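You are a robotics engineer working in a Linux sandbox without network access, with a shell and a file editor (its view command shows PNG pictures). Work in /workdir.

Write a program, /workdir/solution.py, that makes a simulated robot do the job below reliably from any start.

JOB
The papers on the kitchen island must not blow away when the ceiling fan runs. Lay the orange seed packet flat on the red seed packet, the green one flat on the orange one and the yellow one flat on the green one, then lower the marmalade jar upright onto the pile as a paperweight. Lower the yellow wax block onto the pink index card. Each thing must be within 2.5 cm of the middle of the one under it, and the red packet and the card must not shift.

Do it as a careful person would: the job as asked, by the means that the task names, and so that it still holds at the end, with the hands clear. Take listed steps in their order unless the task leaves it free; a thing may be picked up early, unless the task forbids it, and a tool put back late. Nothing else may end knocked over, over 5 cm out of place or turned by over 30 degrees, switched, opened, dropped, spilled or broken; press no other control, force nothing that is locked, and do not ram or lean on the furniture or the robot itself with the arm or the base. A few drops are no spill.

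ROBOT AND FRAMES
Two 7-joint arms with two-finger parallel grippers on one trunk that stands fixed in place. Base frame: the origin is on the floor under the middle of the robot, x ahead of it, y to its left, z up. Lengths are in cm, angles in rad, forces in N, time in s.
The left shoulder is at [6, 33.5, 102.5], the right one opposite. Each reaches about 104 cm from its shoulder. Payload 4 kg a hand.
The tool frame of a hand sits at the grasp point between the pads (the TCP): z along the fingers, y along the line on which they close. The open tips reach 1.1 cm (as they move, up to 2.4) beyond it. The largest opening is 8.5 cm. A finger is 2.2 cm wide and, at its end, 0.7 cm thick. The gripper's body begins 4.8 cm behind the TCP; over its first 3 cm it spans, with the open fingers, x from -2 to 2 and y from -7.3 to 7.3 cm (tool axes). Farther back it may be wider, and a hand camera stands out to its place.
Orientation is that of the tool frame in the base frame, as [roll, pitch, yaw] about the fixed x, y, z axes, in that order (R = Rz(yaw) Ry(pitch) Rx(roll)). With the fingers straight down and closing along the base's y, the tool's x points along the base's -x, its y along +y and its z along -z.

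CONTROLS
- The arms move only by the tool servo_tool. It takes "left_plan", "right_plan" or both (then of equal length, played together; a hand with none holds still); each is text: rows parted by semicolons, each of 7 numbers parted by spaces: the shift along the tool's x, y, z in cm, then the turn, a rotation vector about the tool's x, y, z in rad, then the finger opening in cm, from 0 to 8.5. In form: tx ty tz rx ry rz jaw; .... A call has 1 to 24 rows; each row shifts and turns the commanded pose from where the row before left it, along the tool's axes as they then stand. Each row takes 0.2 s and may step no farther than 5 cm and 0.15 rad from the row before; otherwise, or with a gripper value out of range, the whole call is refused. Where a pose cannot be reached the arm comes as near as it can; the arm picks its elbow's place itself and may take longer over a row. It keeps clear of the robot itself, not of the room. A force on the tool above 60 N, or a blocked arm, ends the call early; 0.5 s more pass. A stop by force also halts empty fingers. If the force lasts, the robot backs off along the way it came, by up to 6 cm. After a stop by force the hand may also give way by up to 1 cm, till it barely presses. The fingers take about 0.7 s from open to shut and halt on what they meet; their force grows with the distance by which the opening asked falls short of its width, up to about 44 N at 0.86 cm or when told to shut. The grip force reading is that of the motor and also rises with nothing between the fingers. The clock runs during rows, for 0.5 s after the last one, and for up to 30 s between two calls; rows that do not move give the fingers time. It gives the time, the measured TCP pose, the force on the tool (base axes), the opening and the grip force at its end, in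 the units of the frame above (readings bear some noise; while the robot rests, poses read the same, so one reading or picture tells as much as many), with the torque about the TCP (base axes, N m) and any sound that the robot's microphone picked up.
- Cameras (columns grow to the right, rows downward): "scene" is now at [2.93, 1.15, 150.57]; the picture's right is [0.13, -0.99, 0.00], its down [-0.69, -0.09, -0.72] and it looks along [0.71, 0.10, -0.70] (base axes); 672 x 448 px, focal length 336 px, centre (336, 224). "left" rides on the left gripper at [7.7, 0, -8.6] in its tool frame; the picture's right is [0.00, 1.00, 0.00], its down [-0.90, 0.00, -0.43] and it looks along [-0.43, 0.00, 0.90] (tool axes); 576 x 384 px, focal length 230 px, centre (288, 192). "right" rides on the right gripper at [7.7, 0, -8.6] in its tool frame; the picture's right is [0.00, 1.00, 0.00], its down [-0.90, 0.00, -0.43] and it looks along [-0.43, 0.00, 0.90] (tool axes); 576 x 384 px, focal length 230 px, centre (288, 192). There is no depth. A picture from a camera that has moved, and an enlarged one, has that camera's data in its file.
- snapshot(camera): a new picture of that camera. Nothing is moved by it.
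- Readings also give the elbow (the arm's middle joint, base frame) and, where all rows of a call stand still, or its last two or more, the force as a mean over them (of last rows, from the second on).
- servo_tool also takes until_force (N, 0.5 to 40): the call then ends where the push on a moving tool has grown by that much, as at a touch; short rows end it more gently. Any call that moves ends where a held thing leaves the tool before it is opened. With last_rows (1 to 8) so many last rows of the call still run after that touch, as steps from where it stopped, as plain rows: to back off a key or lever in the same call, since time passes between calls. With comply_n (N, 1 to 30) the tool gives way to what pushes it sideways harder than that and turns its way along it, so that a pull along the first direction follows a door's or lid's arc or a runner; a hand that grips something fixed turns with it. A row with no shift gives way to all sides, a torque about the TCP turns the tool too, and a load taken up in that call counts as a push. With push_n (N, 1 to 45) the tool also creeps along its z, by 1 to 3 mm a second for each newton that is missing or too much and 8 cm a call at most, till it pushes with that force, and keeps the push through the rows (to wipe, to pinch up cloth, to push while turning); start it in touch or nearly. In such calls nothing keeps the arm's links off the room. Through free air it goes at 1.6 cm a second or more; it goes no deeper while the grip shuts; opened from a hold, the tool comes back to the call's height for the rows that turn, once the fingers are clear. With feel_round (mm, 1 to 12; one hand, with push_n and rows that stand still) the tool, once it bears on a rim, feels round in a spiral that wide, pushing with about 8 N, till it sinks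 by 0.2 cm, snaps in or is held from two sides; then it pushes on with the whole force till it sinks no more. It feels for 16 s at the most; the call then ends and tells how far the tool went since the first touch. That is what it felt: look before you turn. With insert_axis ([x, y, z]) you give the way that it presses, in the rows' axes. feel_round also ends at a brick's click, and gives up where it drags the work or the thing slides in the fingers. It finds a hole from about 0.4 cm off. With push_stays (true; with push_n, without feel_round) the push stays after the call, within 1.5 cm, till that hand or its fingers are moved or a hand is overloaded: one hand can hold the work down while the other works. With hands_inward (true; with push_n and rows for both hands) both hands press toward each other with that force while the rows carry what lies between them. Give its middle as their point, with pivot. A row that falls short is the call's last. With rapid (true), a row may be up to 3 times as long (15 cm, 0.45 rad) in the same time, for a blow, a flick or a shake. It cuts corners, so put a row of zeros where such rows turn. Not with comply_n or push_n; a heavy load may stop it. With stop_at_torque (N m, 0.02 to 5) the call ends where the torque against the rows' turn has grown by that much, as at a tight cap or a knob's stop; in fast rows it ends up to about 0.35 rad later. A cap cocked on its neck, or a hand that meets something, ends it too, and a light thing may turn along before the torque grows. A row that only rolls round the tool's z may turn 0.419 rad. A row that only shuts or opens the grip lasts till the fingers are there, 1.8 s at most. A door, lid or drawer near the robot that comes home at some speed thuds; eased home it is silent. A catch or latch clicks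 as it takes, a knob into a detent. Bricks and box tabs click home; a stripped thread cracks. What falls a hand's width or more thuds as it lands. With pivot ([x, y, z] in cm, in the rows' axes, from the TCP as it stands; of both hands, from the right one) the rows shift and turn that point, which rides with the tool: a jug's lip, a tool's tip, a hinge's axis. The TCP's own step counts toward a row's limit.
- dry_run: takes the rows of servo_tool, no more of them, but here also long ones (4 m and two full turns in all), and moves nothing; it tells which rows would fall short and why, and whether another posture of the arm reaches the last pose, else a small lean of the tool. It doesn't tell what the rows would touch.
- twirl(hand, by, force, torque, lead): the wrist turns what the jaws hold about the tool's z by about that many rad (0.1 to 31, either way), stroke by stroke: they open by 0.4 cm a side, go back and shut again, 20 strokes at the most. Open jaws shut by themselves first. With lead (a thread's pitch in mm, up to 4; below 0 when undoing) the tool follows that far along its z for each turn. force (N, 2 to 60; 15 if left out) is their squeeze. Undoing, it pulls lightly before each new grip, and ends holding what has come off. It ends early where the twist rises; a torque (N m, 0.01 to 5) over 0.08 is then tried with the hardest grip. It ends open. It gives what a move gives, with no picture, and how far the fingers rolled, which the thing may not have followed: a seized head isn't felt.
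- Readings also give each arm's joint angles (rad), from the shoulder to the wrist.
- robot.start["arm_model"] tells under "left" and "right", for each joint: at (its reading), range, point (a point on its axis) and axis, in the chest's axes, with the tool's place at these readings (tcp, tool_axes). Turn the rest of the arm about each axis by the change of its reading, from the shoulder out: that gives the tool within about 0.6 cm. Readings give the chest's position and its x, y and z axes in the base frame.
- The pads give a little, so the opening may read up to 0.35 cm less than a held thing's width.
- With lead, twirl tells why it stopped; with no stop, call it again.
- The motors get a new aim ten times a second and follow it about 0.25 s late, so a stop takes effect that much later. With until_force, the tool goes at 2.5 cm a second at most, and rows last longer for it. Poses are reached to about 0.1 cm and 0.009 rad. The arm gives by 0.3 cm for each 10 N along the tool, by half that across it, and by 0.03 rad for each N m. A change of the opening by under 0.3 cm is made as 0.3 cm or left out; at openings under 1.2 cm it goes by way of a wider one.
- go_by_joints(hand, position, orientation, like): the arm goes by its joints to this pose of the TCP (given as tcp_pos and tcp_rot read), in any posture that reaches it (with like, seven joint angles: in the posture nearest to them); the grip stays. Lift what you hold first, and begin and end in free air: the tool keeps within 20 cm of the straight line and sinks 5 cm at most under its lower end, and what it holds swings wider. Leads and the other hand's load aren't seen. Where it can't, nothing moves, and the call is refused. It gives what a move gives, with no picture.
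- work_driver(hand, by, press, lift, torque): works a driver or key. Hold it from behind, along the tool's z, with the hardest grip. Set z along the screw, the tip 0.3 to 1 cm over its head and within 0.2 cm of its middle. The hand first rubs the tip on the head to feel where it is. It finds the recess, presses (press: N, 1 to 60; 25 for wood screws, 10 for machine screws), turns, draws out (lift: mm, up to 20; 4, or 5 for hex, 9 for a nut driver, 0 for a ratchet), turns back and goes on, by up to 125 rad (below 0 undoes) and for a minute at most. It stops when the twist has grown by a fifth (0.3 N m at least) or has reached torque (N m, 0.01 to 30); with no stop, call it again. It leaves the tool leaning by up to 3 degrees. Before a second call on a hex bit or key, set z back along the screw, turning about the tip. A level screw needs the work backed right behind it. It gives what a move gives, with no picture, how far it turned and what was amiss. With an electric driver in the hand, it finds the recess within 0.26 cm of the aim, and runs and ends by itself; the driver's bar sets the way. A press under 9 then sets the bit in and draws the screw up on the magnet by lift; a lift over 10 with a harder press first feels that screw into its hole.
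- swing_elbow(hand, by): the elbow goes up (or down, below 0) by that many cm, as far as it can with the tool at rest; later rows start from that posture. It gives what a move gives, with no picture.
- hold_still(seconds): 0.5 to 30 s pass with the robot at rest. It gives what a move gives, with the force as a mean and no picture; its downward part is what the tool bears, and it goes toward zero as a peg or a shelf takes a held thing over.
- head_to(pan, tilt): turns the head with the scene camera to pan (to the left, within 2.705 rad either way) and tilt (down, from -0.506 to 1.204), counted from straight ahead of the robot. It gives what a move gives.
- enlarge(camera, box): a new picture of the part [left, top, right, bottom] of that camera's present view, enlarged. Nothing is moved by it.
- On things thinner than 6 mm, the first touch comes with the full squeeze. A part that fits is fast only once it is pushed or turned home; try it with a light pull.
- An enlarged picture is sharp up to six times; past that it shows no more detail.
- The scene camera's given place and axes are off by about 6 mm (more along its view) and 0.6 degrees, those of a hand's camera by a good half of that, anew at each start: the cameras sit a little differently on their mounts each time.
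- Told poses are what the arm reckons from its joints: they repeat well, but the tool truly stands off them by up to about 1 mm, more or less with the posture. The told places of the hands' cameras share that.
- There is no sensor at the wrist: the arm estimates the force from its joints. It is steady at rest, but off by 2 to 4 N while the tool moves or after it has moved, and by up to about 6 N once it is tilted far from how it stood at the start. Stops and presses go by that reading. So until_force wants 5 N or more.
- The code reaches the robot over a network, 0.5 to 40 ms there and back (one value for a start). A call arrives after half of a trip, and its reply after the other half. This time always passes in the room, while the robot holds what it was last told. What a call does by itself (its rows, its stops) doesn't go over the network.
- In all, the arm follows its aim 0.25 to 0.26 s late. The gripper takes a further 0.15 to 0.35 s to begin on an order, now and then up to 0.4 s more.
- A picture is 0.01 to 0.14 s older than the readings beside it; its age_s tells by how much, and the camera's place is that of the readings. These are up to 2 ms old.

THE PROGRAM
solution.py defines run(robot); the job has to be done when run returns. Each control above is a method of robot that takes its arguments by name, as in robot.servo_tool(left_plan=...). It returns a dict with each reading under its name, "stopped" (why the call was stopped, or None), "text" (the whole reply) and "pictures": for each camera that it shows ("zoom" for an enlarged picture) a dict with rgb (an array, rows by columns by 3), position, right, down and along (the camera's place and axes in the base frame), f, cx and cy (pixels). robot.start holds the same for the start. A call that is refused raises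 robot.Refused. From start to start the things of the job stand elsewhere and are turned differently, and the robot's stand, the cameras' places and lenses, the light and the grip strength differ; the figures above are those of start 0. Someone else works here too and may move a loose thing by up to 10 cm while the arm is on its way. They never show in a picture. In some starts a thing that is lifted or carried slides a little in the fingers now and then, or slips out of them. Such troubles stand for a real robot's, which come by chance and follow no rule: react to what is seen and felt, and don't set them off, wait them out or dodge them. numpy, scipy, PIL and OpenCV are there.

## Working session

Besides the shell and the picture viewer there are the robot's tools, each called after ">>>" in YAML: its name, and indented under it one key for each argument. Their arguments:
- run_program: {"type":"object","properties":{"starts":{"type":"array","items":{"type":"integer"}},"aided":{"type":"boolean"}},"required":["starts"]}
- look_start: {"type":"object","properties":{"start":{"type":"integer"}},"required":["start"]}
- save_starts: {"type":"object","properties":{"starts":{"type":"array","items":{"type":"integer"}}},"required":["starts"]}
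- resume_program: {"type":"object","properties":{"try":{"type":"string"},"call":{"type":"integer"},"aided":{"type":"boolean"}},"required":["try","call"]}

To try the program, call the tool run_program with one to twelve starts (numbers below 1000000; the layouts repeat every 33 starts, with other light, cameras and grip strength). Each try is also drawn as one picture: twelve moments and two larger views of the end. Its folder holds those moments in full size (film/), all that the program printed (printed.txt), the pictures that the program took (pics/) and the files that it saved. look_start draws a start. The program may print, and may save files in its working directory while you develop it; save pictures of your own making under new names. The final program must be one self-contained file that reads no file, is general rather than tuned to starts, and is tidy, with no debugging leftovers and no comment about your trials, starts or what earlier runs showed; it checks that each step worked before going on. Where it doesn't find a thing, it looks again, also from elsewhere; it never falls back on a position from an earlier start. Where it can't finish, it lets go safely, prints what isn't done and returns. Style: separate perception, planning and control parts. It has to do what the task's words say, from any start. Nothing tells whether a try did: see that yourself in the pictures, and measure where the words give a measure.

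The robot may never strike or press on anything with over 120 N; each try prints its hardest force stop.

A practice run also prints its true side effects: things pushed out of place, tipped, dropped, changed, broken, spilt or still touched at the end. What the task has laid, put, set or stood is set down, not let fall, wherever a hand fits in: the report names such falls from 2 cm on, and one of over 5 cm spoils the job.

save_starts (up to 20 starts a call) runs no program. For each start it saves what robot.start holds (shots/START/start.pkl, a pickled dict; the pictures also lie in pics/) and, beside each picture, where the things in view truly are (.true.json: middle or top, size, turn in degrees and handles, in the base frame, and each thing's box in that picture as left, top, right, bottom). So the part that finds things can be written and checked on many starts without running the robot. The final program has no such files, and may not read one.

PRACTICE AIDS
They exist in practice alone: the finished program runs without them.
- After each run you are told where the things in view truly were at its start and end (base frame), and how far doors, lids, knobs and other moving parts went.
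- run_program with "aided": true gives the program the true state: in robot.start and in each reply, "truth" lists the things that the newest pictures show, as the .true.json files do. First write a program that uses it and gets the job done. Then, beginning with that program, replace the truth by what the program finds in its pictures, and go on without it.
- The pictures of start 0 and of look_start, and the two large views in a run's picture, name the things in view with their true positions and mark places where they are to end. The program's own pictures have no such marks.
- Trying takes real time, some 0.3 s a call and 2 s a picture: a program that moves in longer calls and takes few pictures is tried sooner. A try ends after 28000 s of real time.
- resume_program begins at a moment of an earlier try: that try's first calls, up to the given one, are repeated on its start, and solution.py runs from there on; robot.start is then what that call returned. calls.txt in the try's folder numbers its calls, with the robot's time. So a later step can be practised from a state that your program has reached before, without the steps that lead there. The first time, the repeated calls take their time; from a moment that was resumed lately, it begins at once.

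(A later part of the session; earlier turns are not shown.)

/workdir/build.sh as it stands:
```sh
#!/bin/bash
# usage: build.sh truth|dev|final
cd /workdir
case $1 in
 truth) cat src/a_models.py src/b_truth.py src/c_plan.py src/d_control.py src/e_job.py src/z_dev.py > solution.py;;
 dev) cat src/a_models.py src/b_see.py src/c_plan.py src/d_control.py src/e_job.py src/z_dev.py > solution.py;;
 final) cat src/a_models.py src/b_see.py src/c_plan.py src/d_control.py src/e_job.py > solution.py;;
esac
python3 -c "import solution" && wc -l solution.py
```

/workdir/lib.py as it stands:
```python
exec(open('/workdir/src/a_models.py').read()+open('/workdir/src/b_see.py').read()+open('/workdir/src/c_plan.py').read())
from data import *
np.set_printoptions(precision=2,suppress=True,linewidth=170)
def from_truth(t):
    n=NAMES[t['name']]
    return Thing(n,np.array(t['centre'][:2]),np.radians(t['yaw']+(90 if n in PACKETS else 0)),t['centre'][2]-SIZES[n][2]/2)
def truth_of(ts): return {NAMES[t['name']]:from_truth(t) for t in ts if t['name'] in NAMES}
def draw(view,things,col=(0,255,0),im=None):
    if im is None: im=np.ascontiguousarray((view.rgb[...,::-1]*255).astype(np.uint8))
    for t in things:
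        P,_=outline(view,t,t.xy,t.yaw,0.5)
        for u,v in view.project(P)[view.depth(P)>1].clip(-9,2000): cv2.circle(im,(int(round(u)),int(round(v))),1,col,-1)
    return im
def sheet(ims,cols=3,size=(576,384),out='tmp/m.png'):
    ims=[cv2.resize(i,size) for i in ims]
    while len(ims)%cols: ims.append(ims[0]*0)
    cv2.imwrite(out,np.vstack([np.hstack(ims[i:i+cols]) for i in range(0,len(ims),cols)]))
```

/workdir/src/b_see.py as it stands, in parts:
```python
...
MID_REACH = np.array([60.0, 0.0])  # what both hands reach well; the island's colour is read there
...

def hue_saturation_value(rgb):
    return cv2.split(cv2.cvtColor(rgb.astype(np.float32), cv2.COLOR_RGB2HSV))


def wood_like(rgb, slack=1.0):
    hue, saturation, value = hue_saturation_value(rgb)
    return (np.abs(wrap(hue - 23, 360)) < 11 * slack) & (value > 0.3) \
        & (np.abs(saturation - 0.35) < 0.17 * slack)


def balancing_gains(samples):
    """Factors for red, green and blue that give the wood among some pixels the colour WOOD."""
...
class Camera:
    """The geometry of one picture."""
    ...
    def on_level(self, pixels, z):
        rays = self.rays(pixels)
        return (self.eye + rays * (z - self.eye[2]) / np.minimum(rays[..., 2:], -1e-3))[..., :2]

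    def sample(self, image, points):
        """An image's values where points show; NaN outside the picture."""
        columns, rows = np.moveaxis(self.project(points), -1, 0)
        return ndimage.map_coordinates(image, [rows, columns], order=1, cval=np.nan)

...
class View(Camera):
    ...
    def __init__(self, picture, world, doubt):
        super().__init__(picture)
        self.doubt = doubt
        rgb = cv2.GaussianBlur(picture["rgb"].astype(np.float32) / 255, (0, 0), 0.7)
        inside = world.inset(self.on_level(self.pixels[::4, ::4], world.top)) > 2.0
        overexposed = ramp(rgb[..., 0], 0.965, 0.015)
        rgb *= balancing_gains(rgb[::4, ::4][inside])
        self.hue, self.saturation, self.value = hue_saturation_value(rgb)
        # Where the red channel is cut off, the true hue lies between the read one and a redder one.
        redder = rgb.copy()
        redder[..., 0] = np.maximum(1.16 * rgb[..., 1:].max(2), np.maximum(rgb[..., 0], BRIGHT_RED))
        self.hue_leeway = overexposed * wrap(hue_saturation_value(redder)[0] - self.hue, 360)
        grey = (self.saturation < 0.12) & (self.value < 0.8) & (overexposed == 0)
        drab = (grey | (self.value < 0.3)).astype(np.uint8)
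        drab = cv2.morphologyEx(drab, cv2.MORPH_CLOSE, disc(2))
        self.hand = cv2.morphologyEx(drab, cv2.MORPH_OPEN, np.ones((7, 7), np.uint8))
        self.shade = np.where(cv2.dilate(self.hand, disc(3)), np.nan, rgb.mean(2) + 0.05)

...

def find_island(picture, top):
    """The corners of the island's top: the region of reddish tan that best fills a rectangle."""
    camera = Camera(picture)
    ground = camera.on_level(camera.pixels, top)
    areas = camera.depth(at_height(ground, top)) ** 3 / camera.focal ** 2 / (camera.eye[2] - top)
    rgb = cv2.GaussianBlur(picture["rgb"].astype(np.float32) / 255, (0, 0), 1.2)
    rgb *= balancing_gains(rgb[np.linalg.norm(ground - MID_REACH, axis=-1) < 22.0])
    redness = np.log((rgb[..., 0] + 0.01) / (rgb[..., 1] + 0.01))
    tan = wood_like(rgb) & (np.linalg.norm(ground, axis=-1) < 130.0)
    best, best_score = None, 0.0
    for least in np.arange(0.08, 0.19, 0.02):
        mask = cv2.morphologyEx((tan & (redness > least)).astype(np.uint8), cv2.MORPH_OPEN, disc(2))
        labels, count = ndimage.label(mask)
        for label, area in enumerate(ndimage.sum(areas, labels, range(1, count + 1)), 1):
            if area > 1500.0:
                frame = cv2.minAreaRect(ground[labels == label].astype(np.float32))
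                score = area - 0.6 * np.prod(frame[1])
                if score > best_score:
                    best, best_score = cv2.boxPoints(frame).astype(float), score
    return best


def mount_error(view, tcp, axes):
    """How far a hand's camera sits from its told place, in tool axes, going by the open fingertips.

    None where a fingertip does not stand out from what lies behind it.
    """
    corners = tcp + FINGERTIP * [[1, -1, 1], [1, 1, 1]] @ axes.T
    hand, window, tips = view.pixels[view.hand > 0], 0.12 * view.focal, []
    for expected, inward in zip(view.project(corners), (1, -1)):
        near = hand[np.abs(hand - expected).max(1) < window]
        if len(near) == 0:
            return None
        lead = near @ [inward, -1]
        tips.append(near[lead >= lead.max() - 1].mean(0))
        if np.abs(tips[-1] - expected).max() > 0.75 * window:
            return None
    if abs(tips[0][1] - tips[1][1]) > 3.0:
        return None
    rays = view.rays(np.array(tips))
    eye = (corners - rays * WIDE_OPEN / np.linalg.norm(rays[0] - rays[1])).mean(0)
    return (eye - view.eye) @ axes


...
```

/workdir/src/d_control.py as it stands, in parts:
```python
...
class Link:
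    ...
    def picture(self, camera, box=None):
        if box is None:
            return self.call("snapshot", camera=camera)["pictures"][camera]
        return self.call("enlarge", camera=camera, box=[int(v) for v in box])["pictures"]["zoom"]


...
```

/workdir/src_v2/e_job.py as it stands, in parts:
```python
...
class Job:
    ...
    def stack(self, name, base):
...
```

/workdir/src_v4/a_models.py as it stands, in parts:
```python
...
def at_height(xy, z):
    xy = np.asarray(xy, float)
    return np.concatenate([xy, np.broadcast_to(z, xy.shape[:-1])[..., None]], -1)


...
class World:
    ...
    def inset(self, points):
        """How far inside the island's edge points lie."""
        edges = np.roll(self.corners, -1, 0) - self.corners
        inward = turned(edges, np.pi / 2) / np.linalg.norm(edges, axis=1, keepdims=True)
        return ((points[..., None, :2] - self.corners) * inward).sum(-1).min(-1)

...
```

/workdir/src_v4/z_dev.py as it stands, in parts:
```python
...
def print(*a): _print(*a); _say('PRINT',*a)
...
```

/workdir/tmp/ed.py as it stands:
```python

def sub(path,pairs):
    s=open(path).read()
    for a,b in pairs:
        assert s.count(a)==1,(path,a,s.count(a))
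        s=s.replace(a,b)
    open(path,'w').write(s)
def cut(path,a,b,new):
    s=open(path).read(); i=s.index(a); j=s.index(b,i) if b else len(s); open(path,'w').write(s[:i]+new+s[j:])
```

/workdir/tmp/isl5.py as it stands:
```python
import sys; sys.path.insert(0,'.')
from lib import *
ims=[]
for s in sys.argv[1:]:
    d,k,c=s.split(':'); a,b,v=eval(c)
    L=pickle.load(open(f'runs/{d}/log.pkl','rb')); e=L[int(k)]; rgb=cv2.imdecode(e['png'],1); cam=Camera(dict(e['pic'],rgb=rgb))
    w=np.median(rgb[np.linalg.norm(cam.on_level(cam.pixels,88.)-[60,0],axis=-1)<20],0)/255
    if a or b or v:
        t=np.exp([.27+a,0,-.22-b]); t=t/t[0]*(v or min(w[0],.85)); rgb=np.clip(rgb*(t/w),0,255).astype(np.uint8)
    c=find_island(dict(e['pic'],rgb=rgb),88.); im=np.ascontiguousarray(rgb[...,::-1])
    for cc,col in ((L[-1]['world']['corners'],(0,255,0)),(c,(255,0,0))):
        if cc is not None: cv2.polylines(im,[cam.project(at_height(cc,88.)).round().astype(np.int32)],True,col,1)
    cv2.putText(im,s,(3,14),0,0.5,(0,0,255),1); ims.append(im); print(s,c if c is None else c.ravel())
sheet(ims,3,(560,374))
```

View /workdir/tmp/m.png

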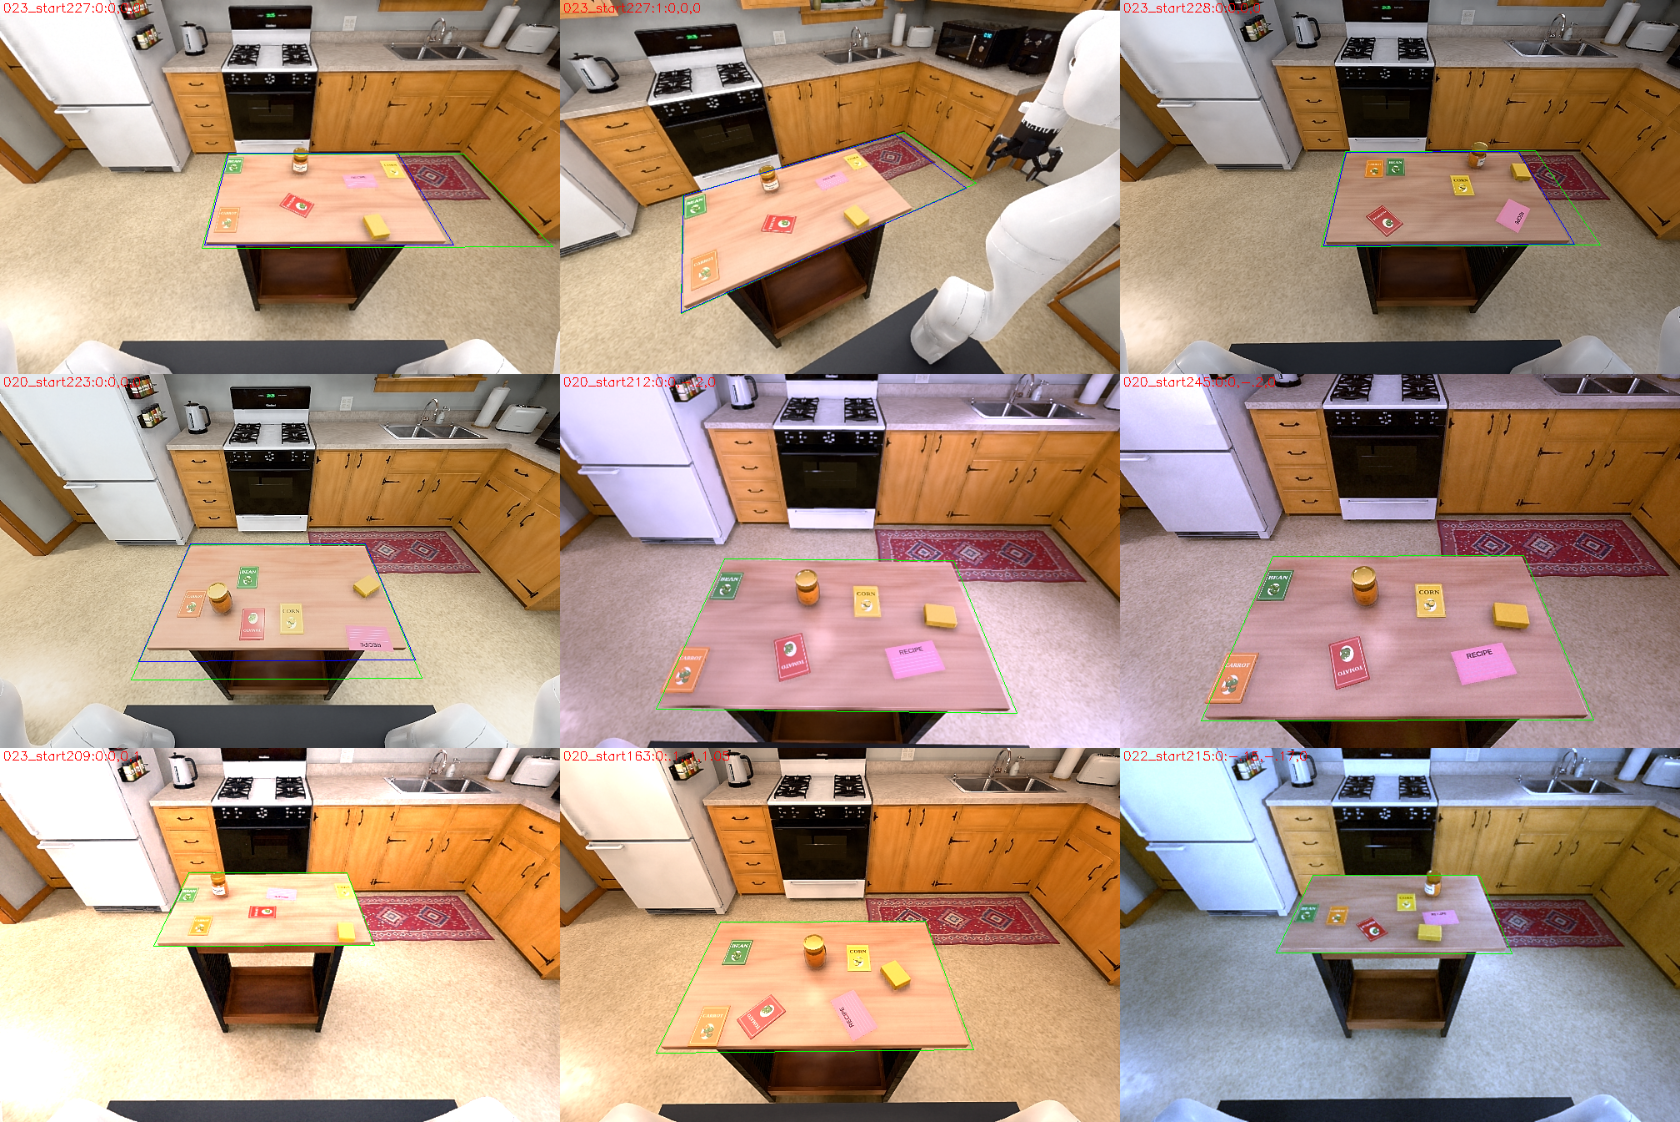

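```bash
cd /workdir; python3 - <<'E'
import sys; sys.path.insert(0,'tmp')
from ed import *
cut('src/b_see.py','def find_island(picture, top):','def mount_error(','''def fullest_rectangle(values):
    """The bounds of the rows and of the columns between which an array's sum is greatest."""
    sums = np.pad(values.cumsum(0).cumsum(1), ((1, 0), (1, 0)))
    strips = (sums[:, None] - sums) * np.tri(len(sums))[..., None]
    totals = strips - np.minimum.accumulate(strips, axis=2)
    last, first, right = np.unravel_index(np.argmax(totals), totals.shape)
    return (first, last), (np.argmin(strips[last, first, :right + 1]), right)


def find_island(picture, top):
    """The corners of the island's top: the rectangle of reddish tan that stands out best."""
    xs, ys = np.arange(0.0, 130.0), np.arange(-110.0, 110.0)
    grid = np.stack(np.meshgrid(xs, ys, indexing="ij"), -1)
    camera, rgb = Camera(picture), smoothed(picture, 1.2)
    plan = np.nan_to_num(np.dstack([camera.sample(channel, at_height(grid, top))
                                    for channel in cv2.split(rgb)]))
    plan *= balancing_gains(plan[np.linalg.norm(grid - MID_REACH, axis=-1) < 20.0])
    redness = np.log((plan[..., 0] + 0.01) / (plan[..., 1] + 0.01))
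    best, best_contrast, band = None, 0.4, 8
    for least in np.arange(0.08, 0.21, 0.02):
        tan = wood_like(plan) & (redness > least)
        (near, far), (right, left) = fullest_rectangle(tan - 0.5)
        inner = tan[near:far, right:left]
        outer = np.pad(tan, band)[near:far + 2 * band, right:left + 2 * band]
        contrast = inner.sum() / max(inner.size, 1500) \\
            - (outer.sum() - inner.sum()) / (outer.size - inner.size)
        if contrast > best_contrast:
            best = grid[[near, far - 1, far - 1, near], [right, right, left - 1, left - 1]]
            best_contrast = contrast
    return best


''')
sub('src/b_see.py',[('''def hue_saturation_value(rgb):''','''def smoothed(picture, sigma):
    return cv2.GaussianBlur(picture["rgb"].astype(np.float32) / 255, (0, 0), sigma)


def hue_saturation_value(rgb):'''),
('''rgb = cv2.GaussianBlur(picture["rgb"].astype(np.float32) / 255, (0, 0), 0.7)''','rgb = smoothed(picture, 0.7)')])
E
cat > tmp/isl4.py <<'E'
import sys; sys.path.insert(0,'.')
from lib import *
from multiprocessing import Pool
CASTS=[(0,0,0),(-.17,0,0),(.17,0,0),(0,-.14,0),(0,.2,0),(-.15,-.17,0),(.15,.17,0),(-.13,.13,0),(.1,-.1,0),(0,0,.45),(0,0,1.0),(-.08,-.08,1.0),(.1,.1,1.05)]
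def one(d):
    L=pickle.load(open(d+'/log.pkl','rb')); out=[]
    e=L[1]; rgb=cv2.imdecode(e['png'],1); cam=Camera(dict(e['pic'],rgb=rgb))
    ref=find_island(dict(e['pic'],rgb=rgb),88.)
    w=np.median(rgb[World(88.,ref).inset(cam.on_level(cam.pixels,88.))>2],0)/255
    for a,b,v in CASTS:
        if a or b or v:
            t=np.exp([.27+a,0,-.22-b]); t=t/t[0]*(v or min(w[0],.85)); im=np.clip(rgb*(t/w),0,255).astype(np.uint8)
        else: im=rgb
        c=find_island(dict(e['pic'],rgb=im),88.)
        out.append(99 if c is None else np.abs(c-ref).max())
    return out,ref[2]-ref[0]
D=sorted(sum((glob.glob(p) for p in sys.argv[1:]),[]))
O=Pool(2).map(one,D); R=np.array([o[0] for o in O]); S=np.array([o[1] for o in O])
print('size',np.percentile(S,[0,10,50,90,100],axis=0).T)
for k,c in enumerate(CASTS): print(c,'bad',(R[:,k]>3).sum(),np.percentile(R[:,k],[50,90,100]),[D[i][5:] for i in np.argsort(-R[:,k])[:3] if R[i,k]>3])
E
time OMP_NUM_THREADS=1 python3 tmp/isl4.py 'runs/02[023]*' 'runs/01[69]*'
```

```text
size [[44. 44. 45. 46. 47.]
 [74. 74. 75. 77. 78.]]
(0, 0, 0) bad 0 [0. 0. 0.] []
(-0.17, 0, 0) bad 0 [0. 1. 1.] []
(0.17, 0, 0) bad 0 [0. 0. 1.] []
(0, -0.14, 0) bad 0 [0.  0.1 1. ] []
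(0, 0.2, 0) bad 0 [0. 0. 1.] []
(-0.15, -0.17, 0) bad 0 [0. 1. 1.] []
(0.15, 0.17, 0) bad 0 [0. 1. 1.] []
(-0.13, 0.13, 0) bad 0 [0.  0.1 1. ] []
(0.1, -0.1, 0) bad 0 [0.  0.1 1. ] []
(0, 0, 0.45) bad 0 [0.  0.1 1. ] []
(0, 0, 1.0) bad 4 [ 0.  1. 23.] ['022_start215', '022_start213', '023_start221']
(-0.08, -0.08, 1.0) bad 4 [ 0.  1. 23.] ['022_start215', '022_start213', '023_start221']
(0.1, 0.1, 1.05) bad 8 [ 1.   9.2 23. ] ['022_start215', '019_start153', '022_start213']
real	1m41.910s
user	2m41.539s
sys	0m27.138s
```

```bash
cd /workdir; sed -i 's/w=np.median(rgb\[np.linalg.norm(cam.on_level(cam.pixels,88.)-\[60,0\],axis=-1)<20\],0)\/255/w=np.median(rgb[World(88.,find_island(dict(e["pic"],rgb=rgb),88.)).inset(cam.on_level(cam.pixels,88.))>2],0)\/255/' tmp/isl5.py; python3 tmp/isl5.py 022_start215:1:0,0,1 022_start213:1:0,0,1 023_start221:1:0,0,1 019_start153:1:.1,.1,1.05 023_start227:1:0,0,0 023_start225:1:0,0,0; python3 - <<'E'
import pickle,numpy as np
R=pickle.load(open('/workdir/tmp/cast.pkl','rb'))
for c in ('scene','left','right'):
    r=[x for x in R if x[1]==c]
    print(c,'bright',[(x[0],round(float(x[2][0]),2)) for x in sorted(r,key=lambda x:-x[2][0])[:6]],'dark',[(x[0],round(float(x[2][0]),2)) for x in sorted(r,key=lambda x:x[2][0])[:4]])
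    print('   cool',[x[0] for x in sorted(r,key=lambda x:x[2][0]/x[2][2])[:4]],'warm',[x[0] for x in sorted(r,key=lambda x:-x[2][0]/x[2][2])[:4]])
E
```

```text
022_start215:1:0,0,1 [ 56. -11. 103. -11. 103.  40.  56.  40.]
022_start213:1:0,0,1 [ 43. -25.  89. -25.  89.  35.  43.  35.]
023_start221:1:0,0,1 [ 38. -25.  82. -25.  82.  40.  38.  40.]
019_start153:1:.1,.1,1.05 [ 38. -35.  83. -35.  83.  23.  38.  23.]
023_start227:1:0,0,0 [ 38. -52.  84. -52.  84.  23.  38.  23.]
023_start225:1:0,0,0 [ 47. -41.  92. -41.  92.  34.  47.  34.]
scene bright [('2106', 0.99), ('2031', 0.99), ('1049', 0.98), ('1010', 0.98), ('1068', 0.98), ('2103', 0.95)] dark [('2069', 0.5), ('2024', 0.57), ('1029', 0.57), ('2037', 0.58)]
   cool ['225', '2010', '1006', '1035'] warm ['1039', '2028', '2114', '2094']
left bright [('2103', 1.0), ('2005', 0.99), ('1079', 0.97), ('2080', 0.97), ('1056', 0.96), ('37', 0.96)] dark [('2063', 0.56), ('2030', 0.58), ('1014', 0.59), ('1029', 0.59)]
   cool ['2011', '1035', '2077', '1068'] warm ['2013', '2114', '2084', '2111']
right bright [('28', 1.0), ('1002', 0.99), ('1042', 0.97), ('2061', 0.97), ('1072', 0.97), ('2008', 0.97)] dark [('2037', 0.54), ('2048', 0.56), ('1033', 0.57), ('2104', 0.58)]
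   cool ['2077', '1033', '2044', '1055'] warm ['1047', '2114', '2013', '2111']
```

View /workdir/tmp/m.png

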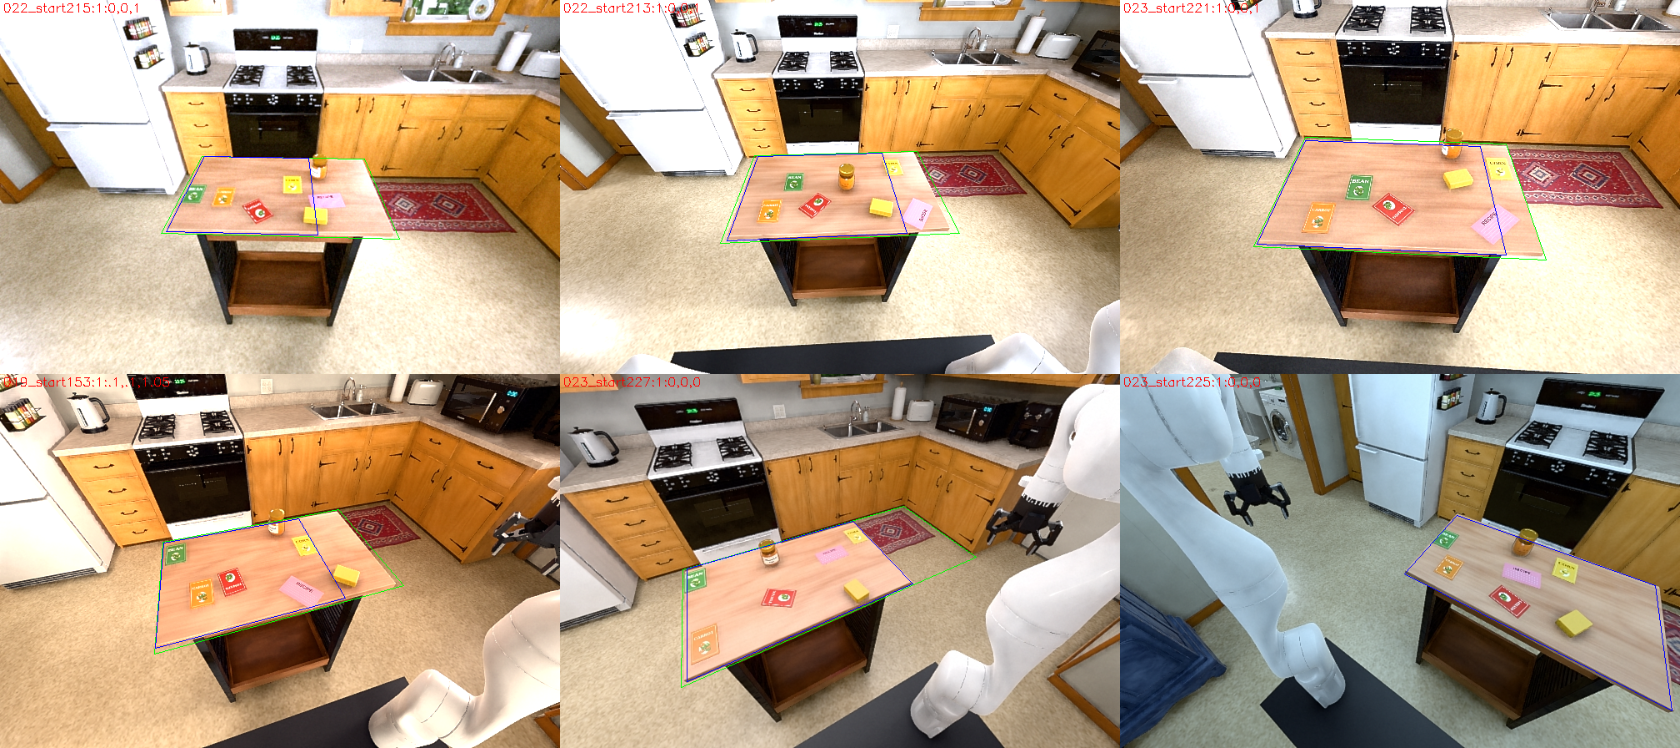

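```bash
cd /workdir; cat > tmp/isl6.py <<'E'
import sys; sys.path.insert(0,'.')
from lib import *
for s in sys.argv[1:]:
    d,k,c=s.split(':'); a,b,v=eval(c)
    L=pickle.load(open(f'runs/{d}/log.pkl','rb')); e=L[int(k)]; rgb=cv2.imdecode(e['png'],1); cam=Camera(dict(e['pic'],rgb=rgb))
    w=np.median(rgb[World(88.,find_island(dict(e["pic"],rgb=rgb),88.)).inset(cam.on_level(cam.pixels,88.))>2],0)/255
    if a or b or v:
        t=np.exp([.27+a,0,-.22-b]); t=t/t[0]*(v or min(w[0],.85)); rgb=np.clip(rgb*(t/w),0,255).astype(np.uint8)
    picture=dict(e['pic'],rgb=rgb); top=88.
    xs, ys = np.arange(0.0, 130.0), np.arange(-110.0, 110.0)
    grid = np.stack(np.meshgrid(xs, ys, indexing="ij"), -1)
    camera, rgb = Camera(picture), smoothed(picture, 1.2)
    plan = np.nan_to_num(np.dstack([camera.sample(channel, at_height(grid, top)) for channel in cv2.split(rgb)]))
    plan *= balancing_gains(plan[np.linalg.norm(grid - MID_REACH, axis=-1) < 20.0])
    redness = np.log((plan[..., 0] + 0.01) / (plan[..., 1] + 0.01)); band=8
    for bias in (.5,.35):
      o=[]
      for least in np.arange(0.04, 0.21, 0.02):
        tan = wood_like(plan) & (redness > least)
        (near, far), (right, left) = fullest_rectangle(tan - bias)
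        inner = tan[near:far, right:left]
        outer = np.pad(tan, band)[near:far + 2 * band, right:left + 2 * band]
        o.append('%dx%d %.2f-%.2f'%(*inner.shape,inner.mean(),(outer.sum() - inner.sum()) / (outer.size - inner.size)))
      print(s[4:],bias,' | '.join(o))
E
python3 tmp/isl6.py 022_start215:1:0,0,1 022_start213:1:0,0,1 023_start221:1:0,0,1 019_start153:1:.1,.1,1.05 023_start227:1:0,0,0 023_start225:1:0,0,0 023_start228:1:0,0,0 020_start223:1:0,0,0
```

```text
start215:1:0,0,1 0.5 48x66 0.74-0.09 | 48x66 0.74-0.09 | 48x66 0.74-0.09 | 48x52 0.80-0.14 | 48x52 0.79-0.13 | 48x51 0.78-0.12 | 46x51 0.76-0.10 | 46x51 0.71-0.08 | 19x52 0.85-0.15
start215:1:0,0,1 0.35 48x68 0.73-0.07 | 48x68 0.73-0.07 | 48x68 0.73-0.07 | 48x67 0.73-0.08 | 48x65 0.72-0.08 | 48x63 0.70-0.07 | 46x52 0.75-0.10 | 46x51 0.71-0.08 | 37x51 0.66-0.11
start213:1:0,0,1 0.5 47x62 0.80-0.07 | 47x62 0.80-0.07 | 47x62 0.80-0.07 | 47x61 0.80-0.06 | 47x60 0.79-0.05 | 46x60 0.76-0.05 | 46x59 0.72-0.05 | 39x54 0.70-0.20 | 35x51 0.64-0.15
start213:1:0,0,1 0.35 47x64 0.79-0.06 | 47x64 0.79-0.06 | 47x64 0.79-0.06 | 47x63 0.79-0.05 | 47x61 0.78-0.04 | 47x61 0.75-0.03 | 47x60 0.71-0.03 | 47x60 0.63-0.02 | 38x53 0.61-0.11
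start221:1:0,0,1 0.5 45x66 0.84-0.10 | 45x66 0.84-0.10 | 45x66 0.84-0.10 | 45x66 0.83-0.10 | 45x66 0.81-0.09 | 45x62 0.80-0.09 | 43x62 0.74-0.09 | 31x54 0.77-0.21 | 31x18 0.84-0.24
start221:1:0,0,1 0.35 45x75 0.79-0.04 | 45x75 0.79-0.04 | 45x75 0.79-0.04 | 45x75 0.78-0.04 | 46x66 0.80-0.08 | 45x66 0.78-0.07 | 45x62 0.73-0.06 | 36x61 0.69-0.15 | 30x61 0.56-0.08
start153:1:.1,.1,1.05 0.5 47x78 0.73-0.17 | 47x78 0.73-0.17 | 47x78 0.73-0.17 | 46x71 0.74-0.18 | 46x61 0.75-0.16 | 46x59 0.72-0.11 | 38x56 0.74-0.19 | 35x53 0.72-0.18 | 34x50 0.64-0.17
start153:1:.1,.1,1.05 0.35 48x105 0.64-0.10 | 48x105 0.64-0.10 | 48x105 0.64-0.10 | 48x105 0.63-0.10 | 48x105 0.60-0.08 | 46x74 0.65-0.09 | 46x59 0.67-0.08 | 38x56 0.68-0.14 | 36x55 0.61-0.13
start227:1:0,0,0 0.5 47x77 0.84-0.08 | 47x77 0.84-0.08 | 47x77 0.84-0.08 | 47x77 0.84-0.08 | 47x77 0.84-0.08 | 47x76 0.83-0.04 | 46x76 0.80-0.04 | 46x76 0.75-0.04 | 34x71 0.76-0.15
start227:1:0,0,0 0.35 47x109 0.71-0.05 | 47x109 0.71-0.05 | 47x109 0.71-0.05 | 47x109 0.71-0.05 | 47x109 0.71-0.04 | 47x78 0.82-0.03 | 47x76 0.80-0.03 | 47x76 0.75-0.02 | 37x76 0.71-0.09
start225:1:0,0,0 0.5 46x76 0.83-0.05 | 46x76 0.83-0.05 | 46x76 0.83-0.05 | 46x76 0.83-0.05 | 46x76 0.83-0.04 | 46x76 0.83-0.04 | 46x76 0.82-0.03 | 46x76 0.81-0.03 | 46x69 0.73-0.09
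start225:1:0,0,0 0.35 46x77 0.82-0.04 | 46x77 0.82-0.04 | 46x77 0.82-0.04 | 46x77 0.82-0.04 | 46x76 0.83-0.04 | 46x76 0.83-0.04 | 46x76 0.82-0.03 | 46x76 0.81-0.03 | 46x75 0.71-0.03
start228:1:0,0,0 0.5 45x76 0.82-0.05 | 45x76 0.82-0.05 | 45x76 0.82-0.05 | 45x76 0.82-0.05 | 45x76 0.81-0.04 | 45x75 0.82-0.05 | 45x75 0.82-0.04 | 45x75 0.79-0.03 | 34x75 0.78-0.12
start228:1:0,0,0 0.35 46x77 0.80-0.02 | 46x77 0.80-0.02 | 46x77 0.80-0.02 | 46x77 0.80-0.02 | 46x77 0.80-0.02 | 46x76 0.80-0.02 | 46x75 0.81-0.02 | 46x75 0.78-0.02 | 38x75 0.74-0.11
start223:1:0,0,0 0.5 47x77 0.84-0.02 | 47x77 0.84-0.02 | 47x77 0.84-0.02 | 47x77 0.84-0.02 | 47x77 0.84-0.02 | 46x77 0.84-0.02 | 45x76 0.84-0.04 | 38x75 0.84-0.14 | 30x75 0.79-0.10
start223:1:0,0,0 0.35 47x77 0.84-0.02 | 47x77 0.84-0.02 | 47x77 0.84-0.02 | 47x77 0.84-0.02 | 47x77 0.84-0.02 | 46x77 0.84-0.02 | 46x77 0.82-0.01 | 46x76 0.77-0.01 | 32x75 0.77-0.07
```

```bash
cd /workdir; sed -i 's/tan = wood_like(plan) & (redness > least)/tan = wood_like(plan, 1.5) \& (redness > least)/' src/b_see.py; time OMP_NUM_THREADS=1 python3 tmp/isl4.py 'runs/02[023]*' 'runs/01[69]*'
```

```text
size [[44. 44. 45. 47. 50.]
 [74. 74. 76. 77. 80.]]
(0, 0, 0) bad 0 [0. 0. 0.] []
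(-0.17, 0, 0) bad 0 [0. 0. 1.] []
(0.17, 0, 0) bad 0 [0. 0. 1.] []
(0, -0.14, 0) bad 0 [0. 0. 1.] []
(0, 0.2, 0) bad 0 [0. 0. 1.] []
(-0.15, -0.17, 0) bad 0 [0. 0. 1.] []
(0.15, 0.17, 0) bad 0 [0. 0. 1.] []
(-0.13, 0.13, 0) bad 0 [0. 0. 1.] []
(0.1, -0.1, 0) bad 0 [0. 0. 1.] []
(0, 0, 0.45) bad 0 [0. 0. 1.] []
(0, 0, 1.0) bad 5 [ 1.   1.1 17. ] ['019_start153', '022_start213', '023_start221']
(-0.08, -0.08, 1.0) bad 5 [ 1.  1. 17.] ['019_start153', '022_start213', '023_start221']
(0.1, 0.1, 1.05) bad 10 [ 1.   9.3 25. ] ['022_start215', '019_start153', '022_start213']
real	1m42.861s
user	2m41.234s
sys	0m27.959s
```

```bash
cd /workdir; sed -i 's/tan = wood_like(plan, 1.5) \& (redness > least)/tan = wood_like(plan) \& (redness > least)/' src/b_see.py; grep -n "tan = " src/b_see.py; awk 'length>100{print FILENAME": "FNR}' src/[acde]_*.py src/b_see.py; ./build.sh dev
```

```text
152:        tan = wood_like(plan) & (redness > least)
1785 solution.py
```

>>> run_program:
  starts: [225,2106,2031,1049,1010,1068,2103,2005,1002,2069,2114,2013]

```text
start 225: the program ran to its end; ended at 245 s after 171 calls; force stops 0; side effects: none; picture: runs/030_start225/film.png
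truly, at the start (base frame, cm): carrot seed packet middle [59.0, 21.7, 88.2], turned -90.0 degrees; tomato seed packet middle [56.7, -1.1, 88.2], turned 164.0 degrees; bean seed packet middle [72.6, 30.1, 88.2], turned -90.0 degrees; corn seed packet middle [82.4, -14.1, 88.2], turned -90.0 degrees; marmalade jar middle [82.6, 2.4, 92.7], turned 127.0 degrees; beeswax block middle [58.7, -19.1, 89.3], turned 149.0 degrees; batch card middle [70.5, -1.5, 88.1], turned -81.0 degrees
truly, at the end (base frame, cm): carrot seed packet middle [56.7, -0.9, 88.6], turned 164.0 degrees; tomato seed packet middle [56.7, -1.1, 88.2], turned 164.0 degrees; bean seed packet middle [56.9, -0.8, 89.0], turned 164.0 degrees; corn seed packet middle [56.9, -0.8, 89.4], turned -16.0 degrees; marmalade jar middle [56.9, -1.0, 94.3], turned 157.0 degrees; beeswax block middle [70.4, -1.5, 89.5], turned -150.0 degrees; batch card middle [70.5, -1.5, 88.1], turned -81.0 degrees

start 2106: the program ran to its end; ended at 338 s after 243 calls; force stops 0; side effects: none; picture: runs/030_start2106/film.png
truly, at the start (base frame, cm): carrot seed packet middle [59.0, 21.7, 88.2], turned -90.0 degrees; tomato seed packet middle [56.7, -1.1, 88.2], turned 164.0 degrees; bean seed packet middle [72.6, 30.1, 88.2], turned -90.0 degrees; corn seed packet middle [82.4, -14.1, 88.2], turned -90.0 degrees; marmalade jar middle [82.6, 2.4, 92.7], turned 127.0 degrees; beeswax block middle [58.7, -19.1, 89.3], turned 149.0 degrees; batch card middle [70.5, -1.5, 88.1], turned -81.0 degrees
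truly, at the end (base frame, cm): carrot seed packet middle [56.9, -1.0, 88.6], turned 164.0 degrees; tomato seed packet middle [56.7, -1.1, 88.2], turned 164.0 degrees; bean seed packet middle [57.1, -1.1, 89.0], turned 164.0 degrees; corn seed packet middle [57.1, -1.2, 89.4], turned -16.0 degrees; marmalade jar middle [57.2, -1.4, 94.3], turned 157.0 degrees; beeswax block middle [70.4, -1.5, 89.5], turned -150.0 degrees; batch card middle [70.5, -1.5, 88.1], turned -81.0 degrees
Setback: the orange packet slipped out of the fingers
Setback: the green packet slipped out of the fingers
Setback: the green packet slipped out of the fingers
Setback: the green packet slipped out of the fingers
Setback: the wax block slipped out of the fingers

start 2031: the program ran to its end; ended at 301 s after 217 calls; force stops 0; side effects: none; picture: runs/030_start2031/film.png
truly, at the start (base frame, cm): carrot seed packet middle [55.7, 43.8, 88.2], turned -90.0 degrees; tomato seed packet middle [58.0, 22.5, 88.2], turned -142.0 degrees; bean seed packet middle [71.7, 32.2, 88.2], turned -90.0 degrees; corn seed packet middle [76.9, -0.6, 88.2], turned -90.0 degrees; marmalade jar middle [81.4, 17.6, 92.7], turned 67.0 degrees; beeswax block middle [81.1, -16.1, 89.3], turned 62.0 degrees; batch card middle [64.6, 7.0, 88.1], turned 94.0 degrees
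truly, at the end (base frame, cm): carrot seed packet middle [58.2, 22.5, 88.6], turned -142.0 degrees; tomato seed packet middle [58.1, 22.4, 88.2], turned -142.0 degrees; bean seed packet middle [58.3, 22.8, 89.0], turned -142.0 degrees; corn seed packet middle [58.3, 22.8, 89.4], turned -141.0 degrees; marmalade jar middle [58.1, 22.9, 94.3], turned 67.0 degrees; beeswax block middle [64.7, 6.7, 89.5], turned 94.0 degrees; batch card middle [64.6, 7.0, 88.1], turned 94.0 degrees
Setback: the orange packet slipped out of the fingers
Setback: the yellow packet slipped out of the fingers
Setback: the wax block slipped out of the fingers

start 1049: the program ran to its end; ended at 262 s after 176 calls; force stops 0; side effects: none; picture: runs/030_start1049/film.png
truly, at the start (base frame, cm): carrot seed packet middle [65.7, 28.7, 88.2], turned -90.0 degrees; tomato seed packet middle [57.5, 6.9, 88.2], turned -7.0 degrees; bean seed packet middle [78.3, 21.8, 88.2], turned -90.0 degrees; corn seed packet middle [77.3, -28.0, 88.2], turned -90.0 degrees; marmalade jar middle [69.0, 4.9, 92.7], turned -74.0 degrees; beeswax block middle [48.4, -26.0, 89.3], turned 69.0 degrees; batch card middle [63.4, -17.7, 88.1], turned -157.0 degrees
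truly, at the end (base frame, cm): carrot seed packet middle [57.5, 6.9, 88.6], turned -45.0 degrees; tomato seed packet middle [57.5, 6.9, 88.2], turned -7.0 degrees; bean seed packet middle [57.5, 6.9, 89.0], turned -45.0 degrees; corn seed packet middle [57.3, 6.6, 89.4], turned -45.0 degrees; marmalade jar middle [57.2, 6.6, 94.3], turned -72.0 degrees; beeswax block middle [63.3, -17.8, 89.5], turned 22.0 degrees; batch card middle [63.4, -17.7, 88.1], turned -157.0 degrees
Setback: the green packet slipped out of the fingers

start 1010: the program ran to its end; ended at 256 s after 165 calls; force stops 0; side effects: none; picture: runs/030_start1010/film.png
truly, at the start (base frame, cm): carrot seed packet middle [80.9, 35.0, 88.2], turned -90.0 degrees; tomato seed packet middle [69.0, 1.4, 88.2], turned 56.0 degrees; bean seed packet middle [67.7, 18.2, 88.2], turned -90.0 degrees; corn seed packet middle [78.1, -25.8, 88.2], turned -90.0 degrees; marmalade jar middle [85.4, 22.2, 92.7], turned -100.0 degrees; beeswax block middle [89.1, -21.8, 89.3], turned -117.0 degrees; batch card middle [69.2, -13.2, 88.1], turned -148.0 degrees
truly, at the end (base frame, cm): carrot seed packet middle [69.2, 1.6, 88.6], turned -124.0 degrees; tomato seed packet middle [69.1, 1.4, 88.2], turned 56.0 degrees; bean seed packet middle [69.2, 1.7, 89.0], turned -124.0 degrees; corn seed packet middle [68.9, 1.5, 89.4], turned -90.0 degrees; marmalade jar middle [68.7, 1.5, 94.3], turned -100.0 degrees; beeswax block middle [69.2, -13.3, 89.5], turned -134.0 degrees; batch card middle [69.2, -13.2, 88.1], turned -148.0 degrees

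start 1068: the program ran to its end; ended at 259 s after 175 calls; force stops 0; side effects: none; picture: runs/030_start1068/film.png
truly, at the start (base frame, cm): carrot seed packet middle [44.8, 11.5, 88.2], turned -90.0 degrees; tomato seed packet middle [50.3, -12.0, 88.2], turned -152.0 degrees; bean seed packet middle [78.8, 7.7, 88.2], turned -90.0 degrees; corn seed packet middle [66.8, -23.7, 88.2], turned -90.0 degrees; marmalade jar middle [63.8, -13.4, 92.7], turned -174.0 degrees; beeswax block middle [64.2, -45.3, 89.3], turned -114.0 degrees; batch card middle [47.9, -40.5, 88.1], turned 77.0 degrees
truly, at the end (base frame, cm): carrot seed packet middle [50.4, -12.0, 88.6], turned -152.0 degrees; tomato seed packet middle [50.4, -12.0, 88.2], turned -152.0 degrees; bean seed packet middle [50.6, -11.9, 89.0], turned -152.0 degrees; corn seed packet middle [50.7, -12.1, 89.4], turned 27.0 degrees; marmalade jar middle [50.8, -12.2, 94.3], turned -174.0 degrees; beeswax block middle [47.9, -40.6, 89.5], turned -102.0 degrees; batch card middle [47.9, -40.5, 88.1], turned 77.0 degrees
Setback: the green packet slipped out of the fingers

start 2103: the program ran to its end; ended at 246 s after 175 calls; force stops 0; side effects: none; picture: runs/030_start2103/film.png
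truly, at the start (base frame, cm): carrot seed packet middle [57.3, 36.1, 88.2], turned -90.0 degrees; tomato seed packet middle [53.4, 26.9, 88.2], turned -100.0 degrees; bean seed packet middle [80.1, 35.7, 88.2], turned -90.0 degrees; corn seed packet middle [77.3, 5.0, 88.2], turned -90.0 degrees; marmalade jar middle [71.9, 20.9, 92.7], turned -50.0 degrees; beeswax block middle [73.9, -9.0, 89.3], turned 47.0 degrees; batch card middle [58.5, 0.9, 88.1], turned -82.0 degrees
truly, at the end (base frame, cm): carrot seed packet middle [53.5, 27.0, 88.6], turned -100.0 degrees; tomato seed packet middle [53.5, 26.9, 88.2], turned -100.0 degrees; bean seed packet middle [53.4, 27.1, 89.0], turned -100.0 degrees; corn seed packet middle [53.0, 27.1, 89.4], turned -100.0 degrees; marmalade jar middle [53.4, 27.0, 94.3], turned -50.0 degrees; beeswax block middle [58.6, 0.8, 89.5], turned 98.0 degrees; batch card middle [58.5, 0.9, 88.1], turned -82.0 degrees
Setback: there is no free grip on the yellow packet

start 2005: the program ran to its end; ended at 244 s after 158 calls; force stops 0; side effects: none; picture: runs/030_start2005/film.png
truly, at the start (base frame, cm): carrot seed packet middle [43.3, 29.9, 88.2], turned -90.0 degrees; tomato seed packet middle [35.6, 8.5, 88.2], turned 91.0 degrees; bean seed packet middle [54.8, 12.0, 88.2], turned -90.0 degrees; corn seed packet middle [37.5, -3.8, 88.2], turned -90.0 degrees; marmalade jar middle [41.9, 19.2, 92.7], turned 77.0 degrees; beeswax block middle [49.5, -31.3, 89.3], turned -57.0 degrees; batch card middle [30.8, -26.9, 88.1], turned 87.0 degrees
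truly, at the end (base frame, cm): carrot seed packet middle [35.5, 8.3, 88.6], turned -135.0 degrees; tomato seed packet middle [35.6, 8.5, 88.2], turned 91.0 degrees; bean seed packet middle [35.5, 8.3, 89.0], turned -150.0 degrees; corn seed packet middle [35.4, 8.3, 89.4], turned -150.0 degrees; marmalade jar middle [35.5, 8.1, 94.3], turned 77.0 degrees; beeswax block middle [30.9, -26.8, 89.5], turned -93.0 degrees; batch card middle [30.8, -26.9, 88.1], turned 87.0 degrees

start 1002: the program ran to its end; ended at 295 s after 202 calls; force stops 0; side effects: none; picture: runs/030_start1002/film.png
truly, at the start (base frame, cm): carrot seed packet middle [44.8, 11.5, 88.2], turned -90.0 degrees; tomato seed packet middle [50.3, -12.0, 88.2], turned -152.0 degrees; bean seed packet middle [78.8, 7.7, 88.2], turned -90.0 degrees; corn seed packet middle [66.8, -23.7, 88.2], turned -90.0 degrees; marmalade jar middle [63.8, -13.4, 92.7], turned -174.0 degrees; beeswax block middle [64.2, -45.3, 89.3], turned -114.0 degrees; batch card middle [47.9, -40.5, 88.1], turned 77.0 degrees
truly, at the end (base frame, cm): carrot seed packet middle [50.1, -11.9, 88.6], turned -153.0 degrees; tomato seed packet middle [50.3, -12.1, 88.2], turned -152.0 degrees; bean seed packet middle [50.0, -11.6, 89.0], turned -153.0 degrees; corn seed packet middle [50.5, -12.7, 89.4], turned 27.0 degrees; marmalade jar middle [50.7, -12.7, 94.3], turned -174.0 degrees; beeswax block middle [47.9, -40.6, 89.5], turned -102.0 degrees; batch card middle [47.9, -40.5, 88.1], turned 77.0 degrees
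Setback: the orange packet slipped out of the fingers
Setback: the green packet slipped out of the fingers
Setback: the marmalade jar slid down in the fingers

start 2069: the program ran to its end; ended at 262 s after 181 calls; force stops 0; side effects: none; picture: runs/030_start2069/film.png
truly, at the start (base frame, cm): carrot seed packet middle [48.4, 25.8, 88.2], turned -90.0 degrees; tomato seed packet middle [52.6, 4.6, 88.2], turned 141.0 degrees; bean seed packet middle [60.8, 16.0, 88.2], turned -90.0 degrees; corn seed packet middle [71.9, -30.3, 88.2], turned -90.0 degrees; marmalade jar middle [78.5, -14.4, 92.7], turned -175.0 degrees; beeswax block middle [65.1, -15.5, 89.3], turned 108.0 degrees; batch card middle [48.8, -24.7, 88.1], turned -46.0 degrees
truly, at the end (base frame, cm): carrot seed packet middle [52.5, 4.6, 88.6], turned -38.0 degrees; tomato seed packet middle [52.7, 4.6, 88.2], turned 141.0 degrees; bean seed packet middle [52.4, 4.5, 89.0], turned -38.0 degrees; corn seed packet middle [52.7, 4.3, 89.4], turned -36.0 degrees; marmalade jar middle [52.7, 4.3, 94.3], turned -179.0 degrees; beeswax block middle [48.7, -24.7, 89.5], turned 134.0 degrees; batch card middle [48.8, -24.7, 88.1], turned -46.0 degrees
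Setback: the yellow packet slipped out of the fingers

start 2114: the program ran to its end; ended at 237 s after 167 calls; force stops 0; side effects: none; picture: runs/030_start2114/film.png
truly, at the start (base frame, cm): carrot seed packet middle [56.4, 32.8, 88.2], turned -90.0 degrees; tomato seed packet middle [59.7, 41.0, 88.2], turned 87.0 degrees; bean seed packet middle [78.3, 34.7, 88.2], turned -90.0 degrees; corn seed packet middle [66.2, 9.4, 88.2], turned -90.0 degrees; marmalade jar middle [86.2, 14.2, 92.7], turned -93.0 degrees; beeswax block middle [80.8, -3.2, 89.3], turned -162.0 degrees; batch card middle [55.0, 18.8, 88.1], turned 18.0 degrees
truly, at the end (base frame, cm): carrot seed packet middle [59.8, 40.7, 88.6], turned -92.0 degrees; tomato seed packet middle [59.7, 41.0, 88.2], turned 87.0 degrees; bean seed packet middle [59.6, 40.7, 89.0], turned -92.0 degrees; corn seed packet middle [59.3, 40.7, 89.4], turned -92.0 degrees; marmalade jar middle [59.2, 40.6, 94.3], turned -93.0 degrees; beeswax block middle [54.7, 18.7, 89.5], turned -162.0 degrees; batch card middle [55.0, 18.8, 88.1], turned 18.0 degrees

start 2013: the program ran to its end; ended at 325 s after 217 calls; force stops 0; side effects: none; picture: runs/030_start2013/film.png
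truly, at the start (base frame, cm): carrot seed packet middle [58.0, 21.4, 88.2], turned -90.0 degrees; tomato seed packet middle [82.9, -1.1, 88.2], turned 104.0 degrees; bean seed packet middle [84.0, 20.3, 88.2], turned -90.0 degrees; corn seed packet middle [81.6, -22.1, 88.2], turned -90.0 degrees; marmalade jar middle [90.0, 32.8, 92.7], turned -55.0 degrees; beeswax block middle [62.2, -16.3, 89.3], turned -168.0 degrees; batch card middle [58.9, 9.2, 88.1], turned -140.0 degrees
truly, at the end (base frame, cm): carrot seed packet middle [82.9, -1.1, 88.6], turned -76.0 degrees; tomato seed packet middle [83.0, -1.1, 88.2], turned 104.0 degrees; bean seed packet middle [82.8, -1.0, 89.0], turned -107.0 degrees; corn seed packet middle [82.5, -1.3, 89.4], turned -90.0 degrees; marmalade jar middle [82.4, -1.2, 94.3], turned -72.0 degrees; beeswax block middle [58.9, 9.3, 89.5], turned -140.0 degrees; batch card middle [58.9, 9.2, 88.1], turned -140.0 degrees
Setback: the green packet slipped out of the fingers
Setback: the yellow packet slipped out of the fingers
Setback: the wax block slipped out of the fingers
```

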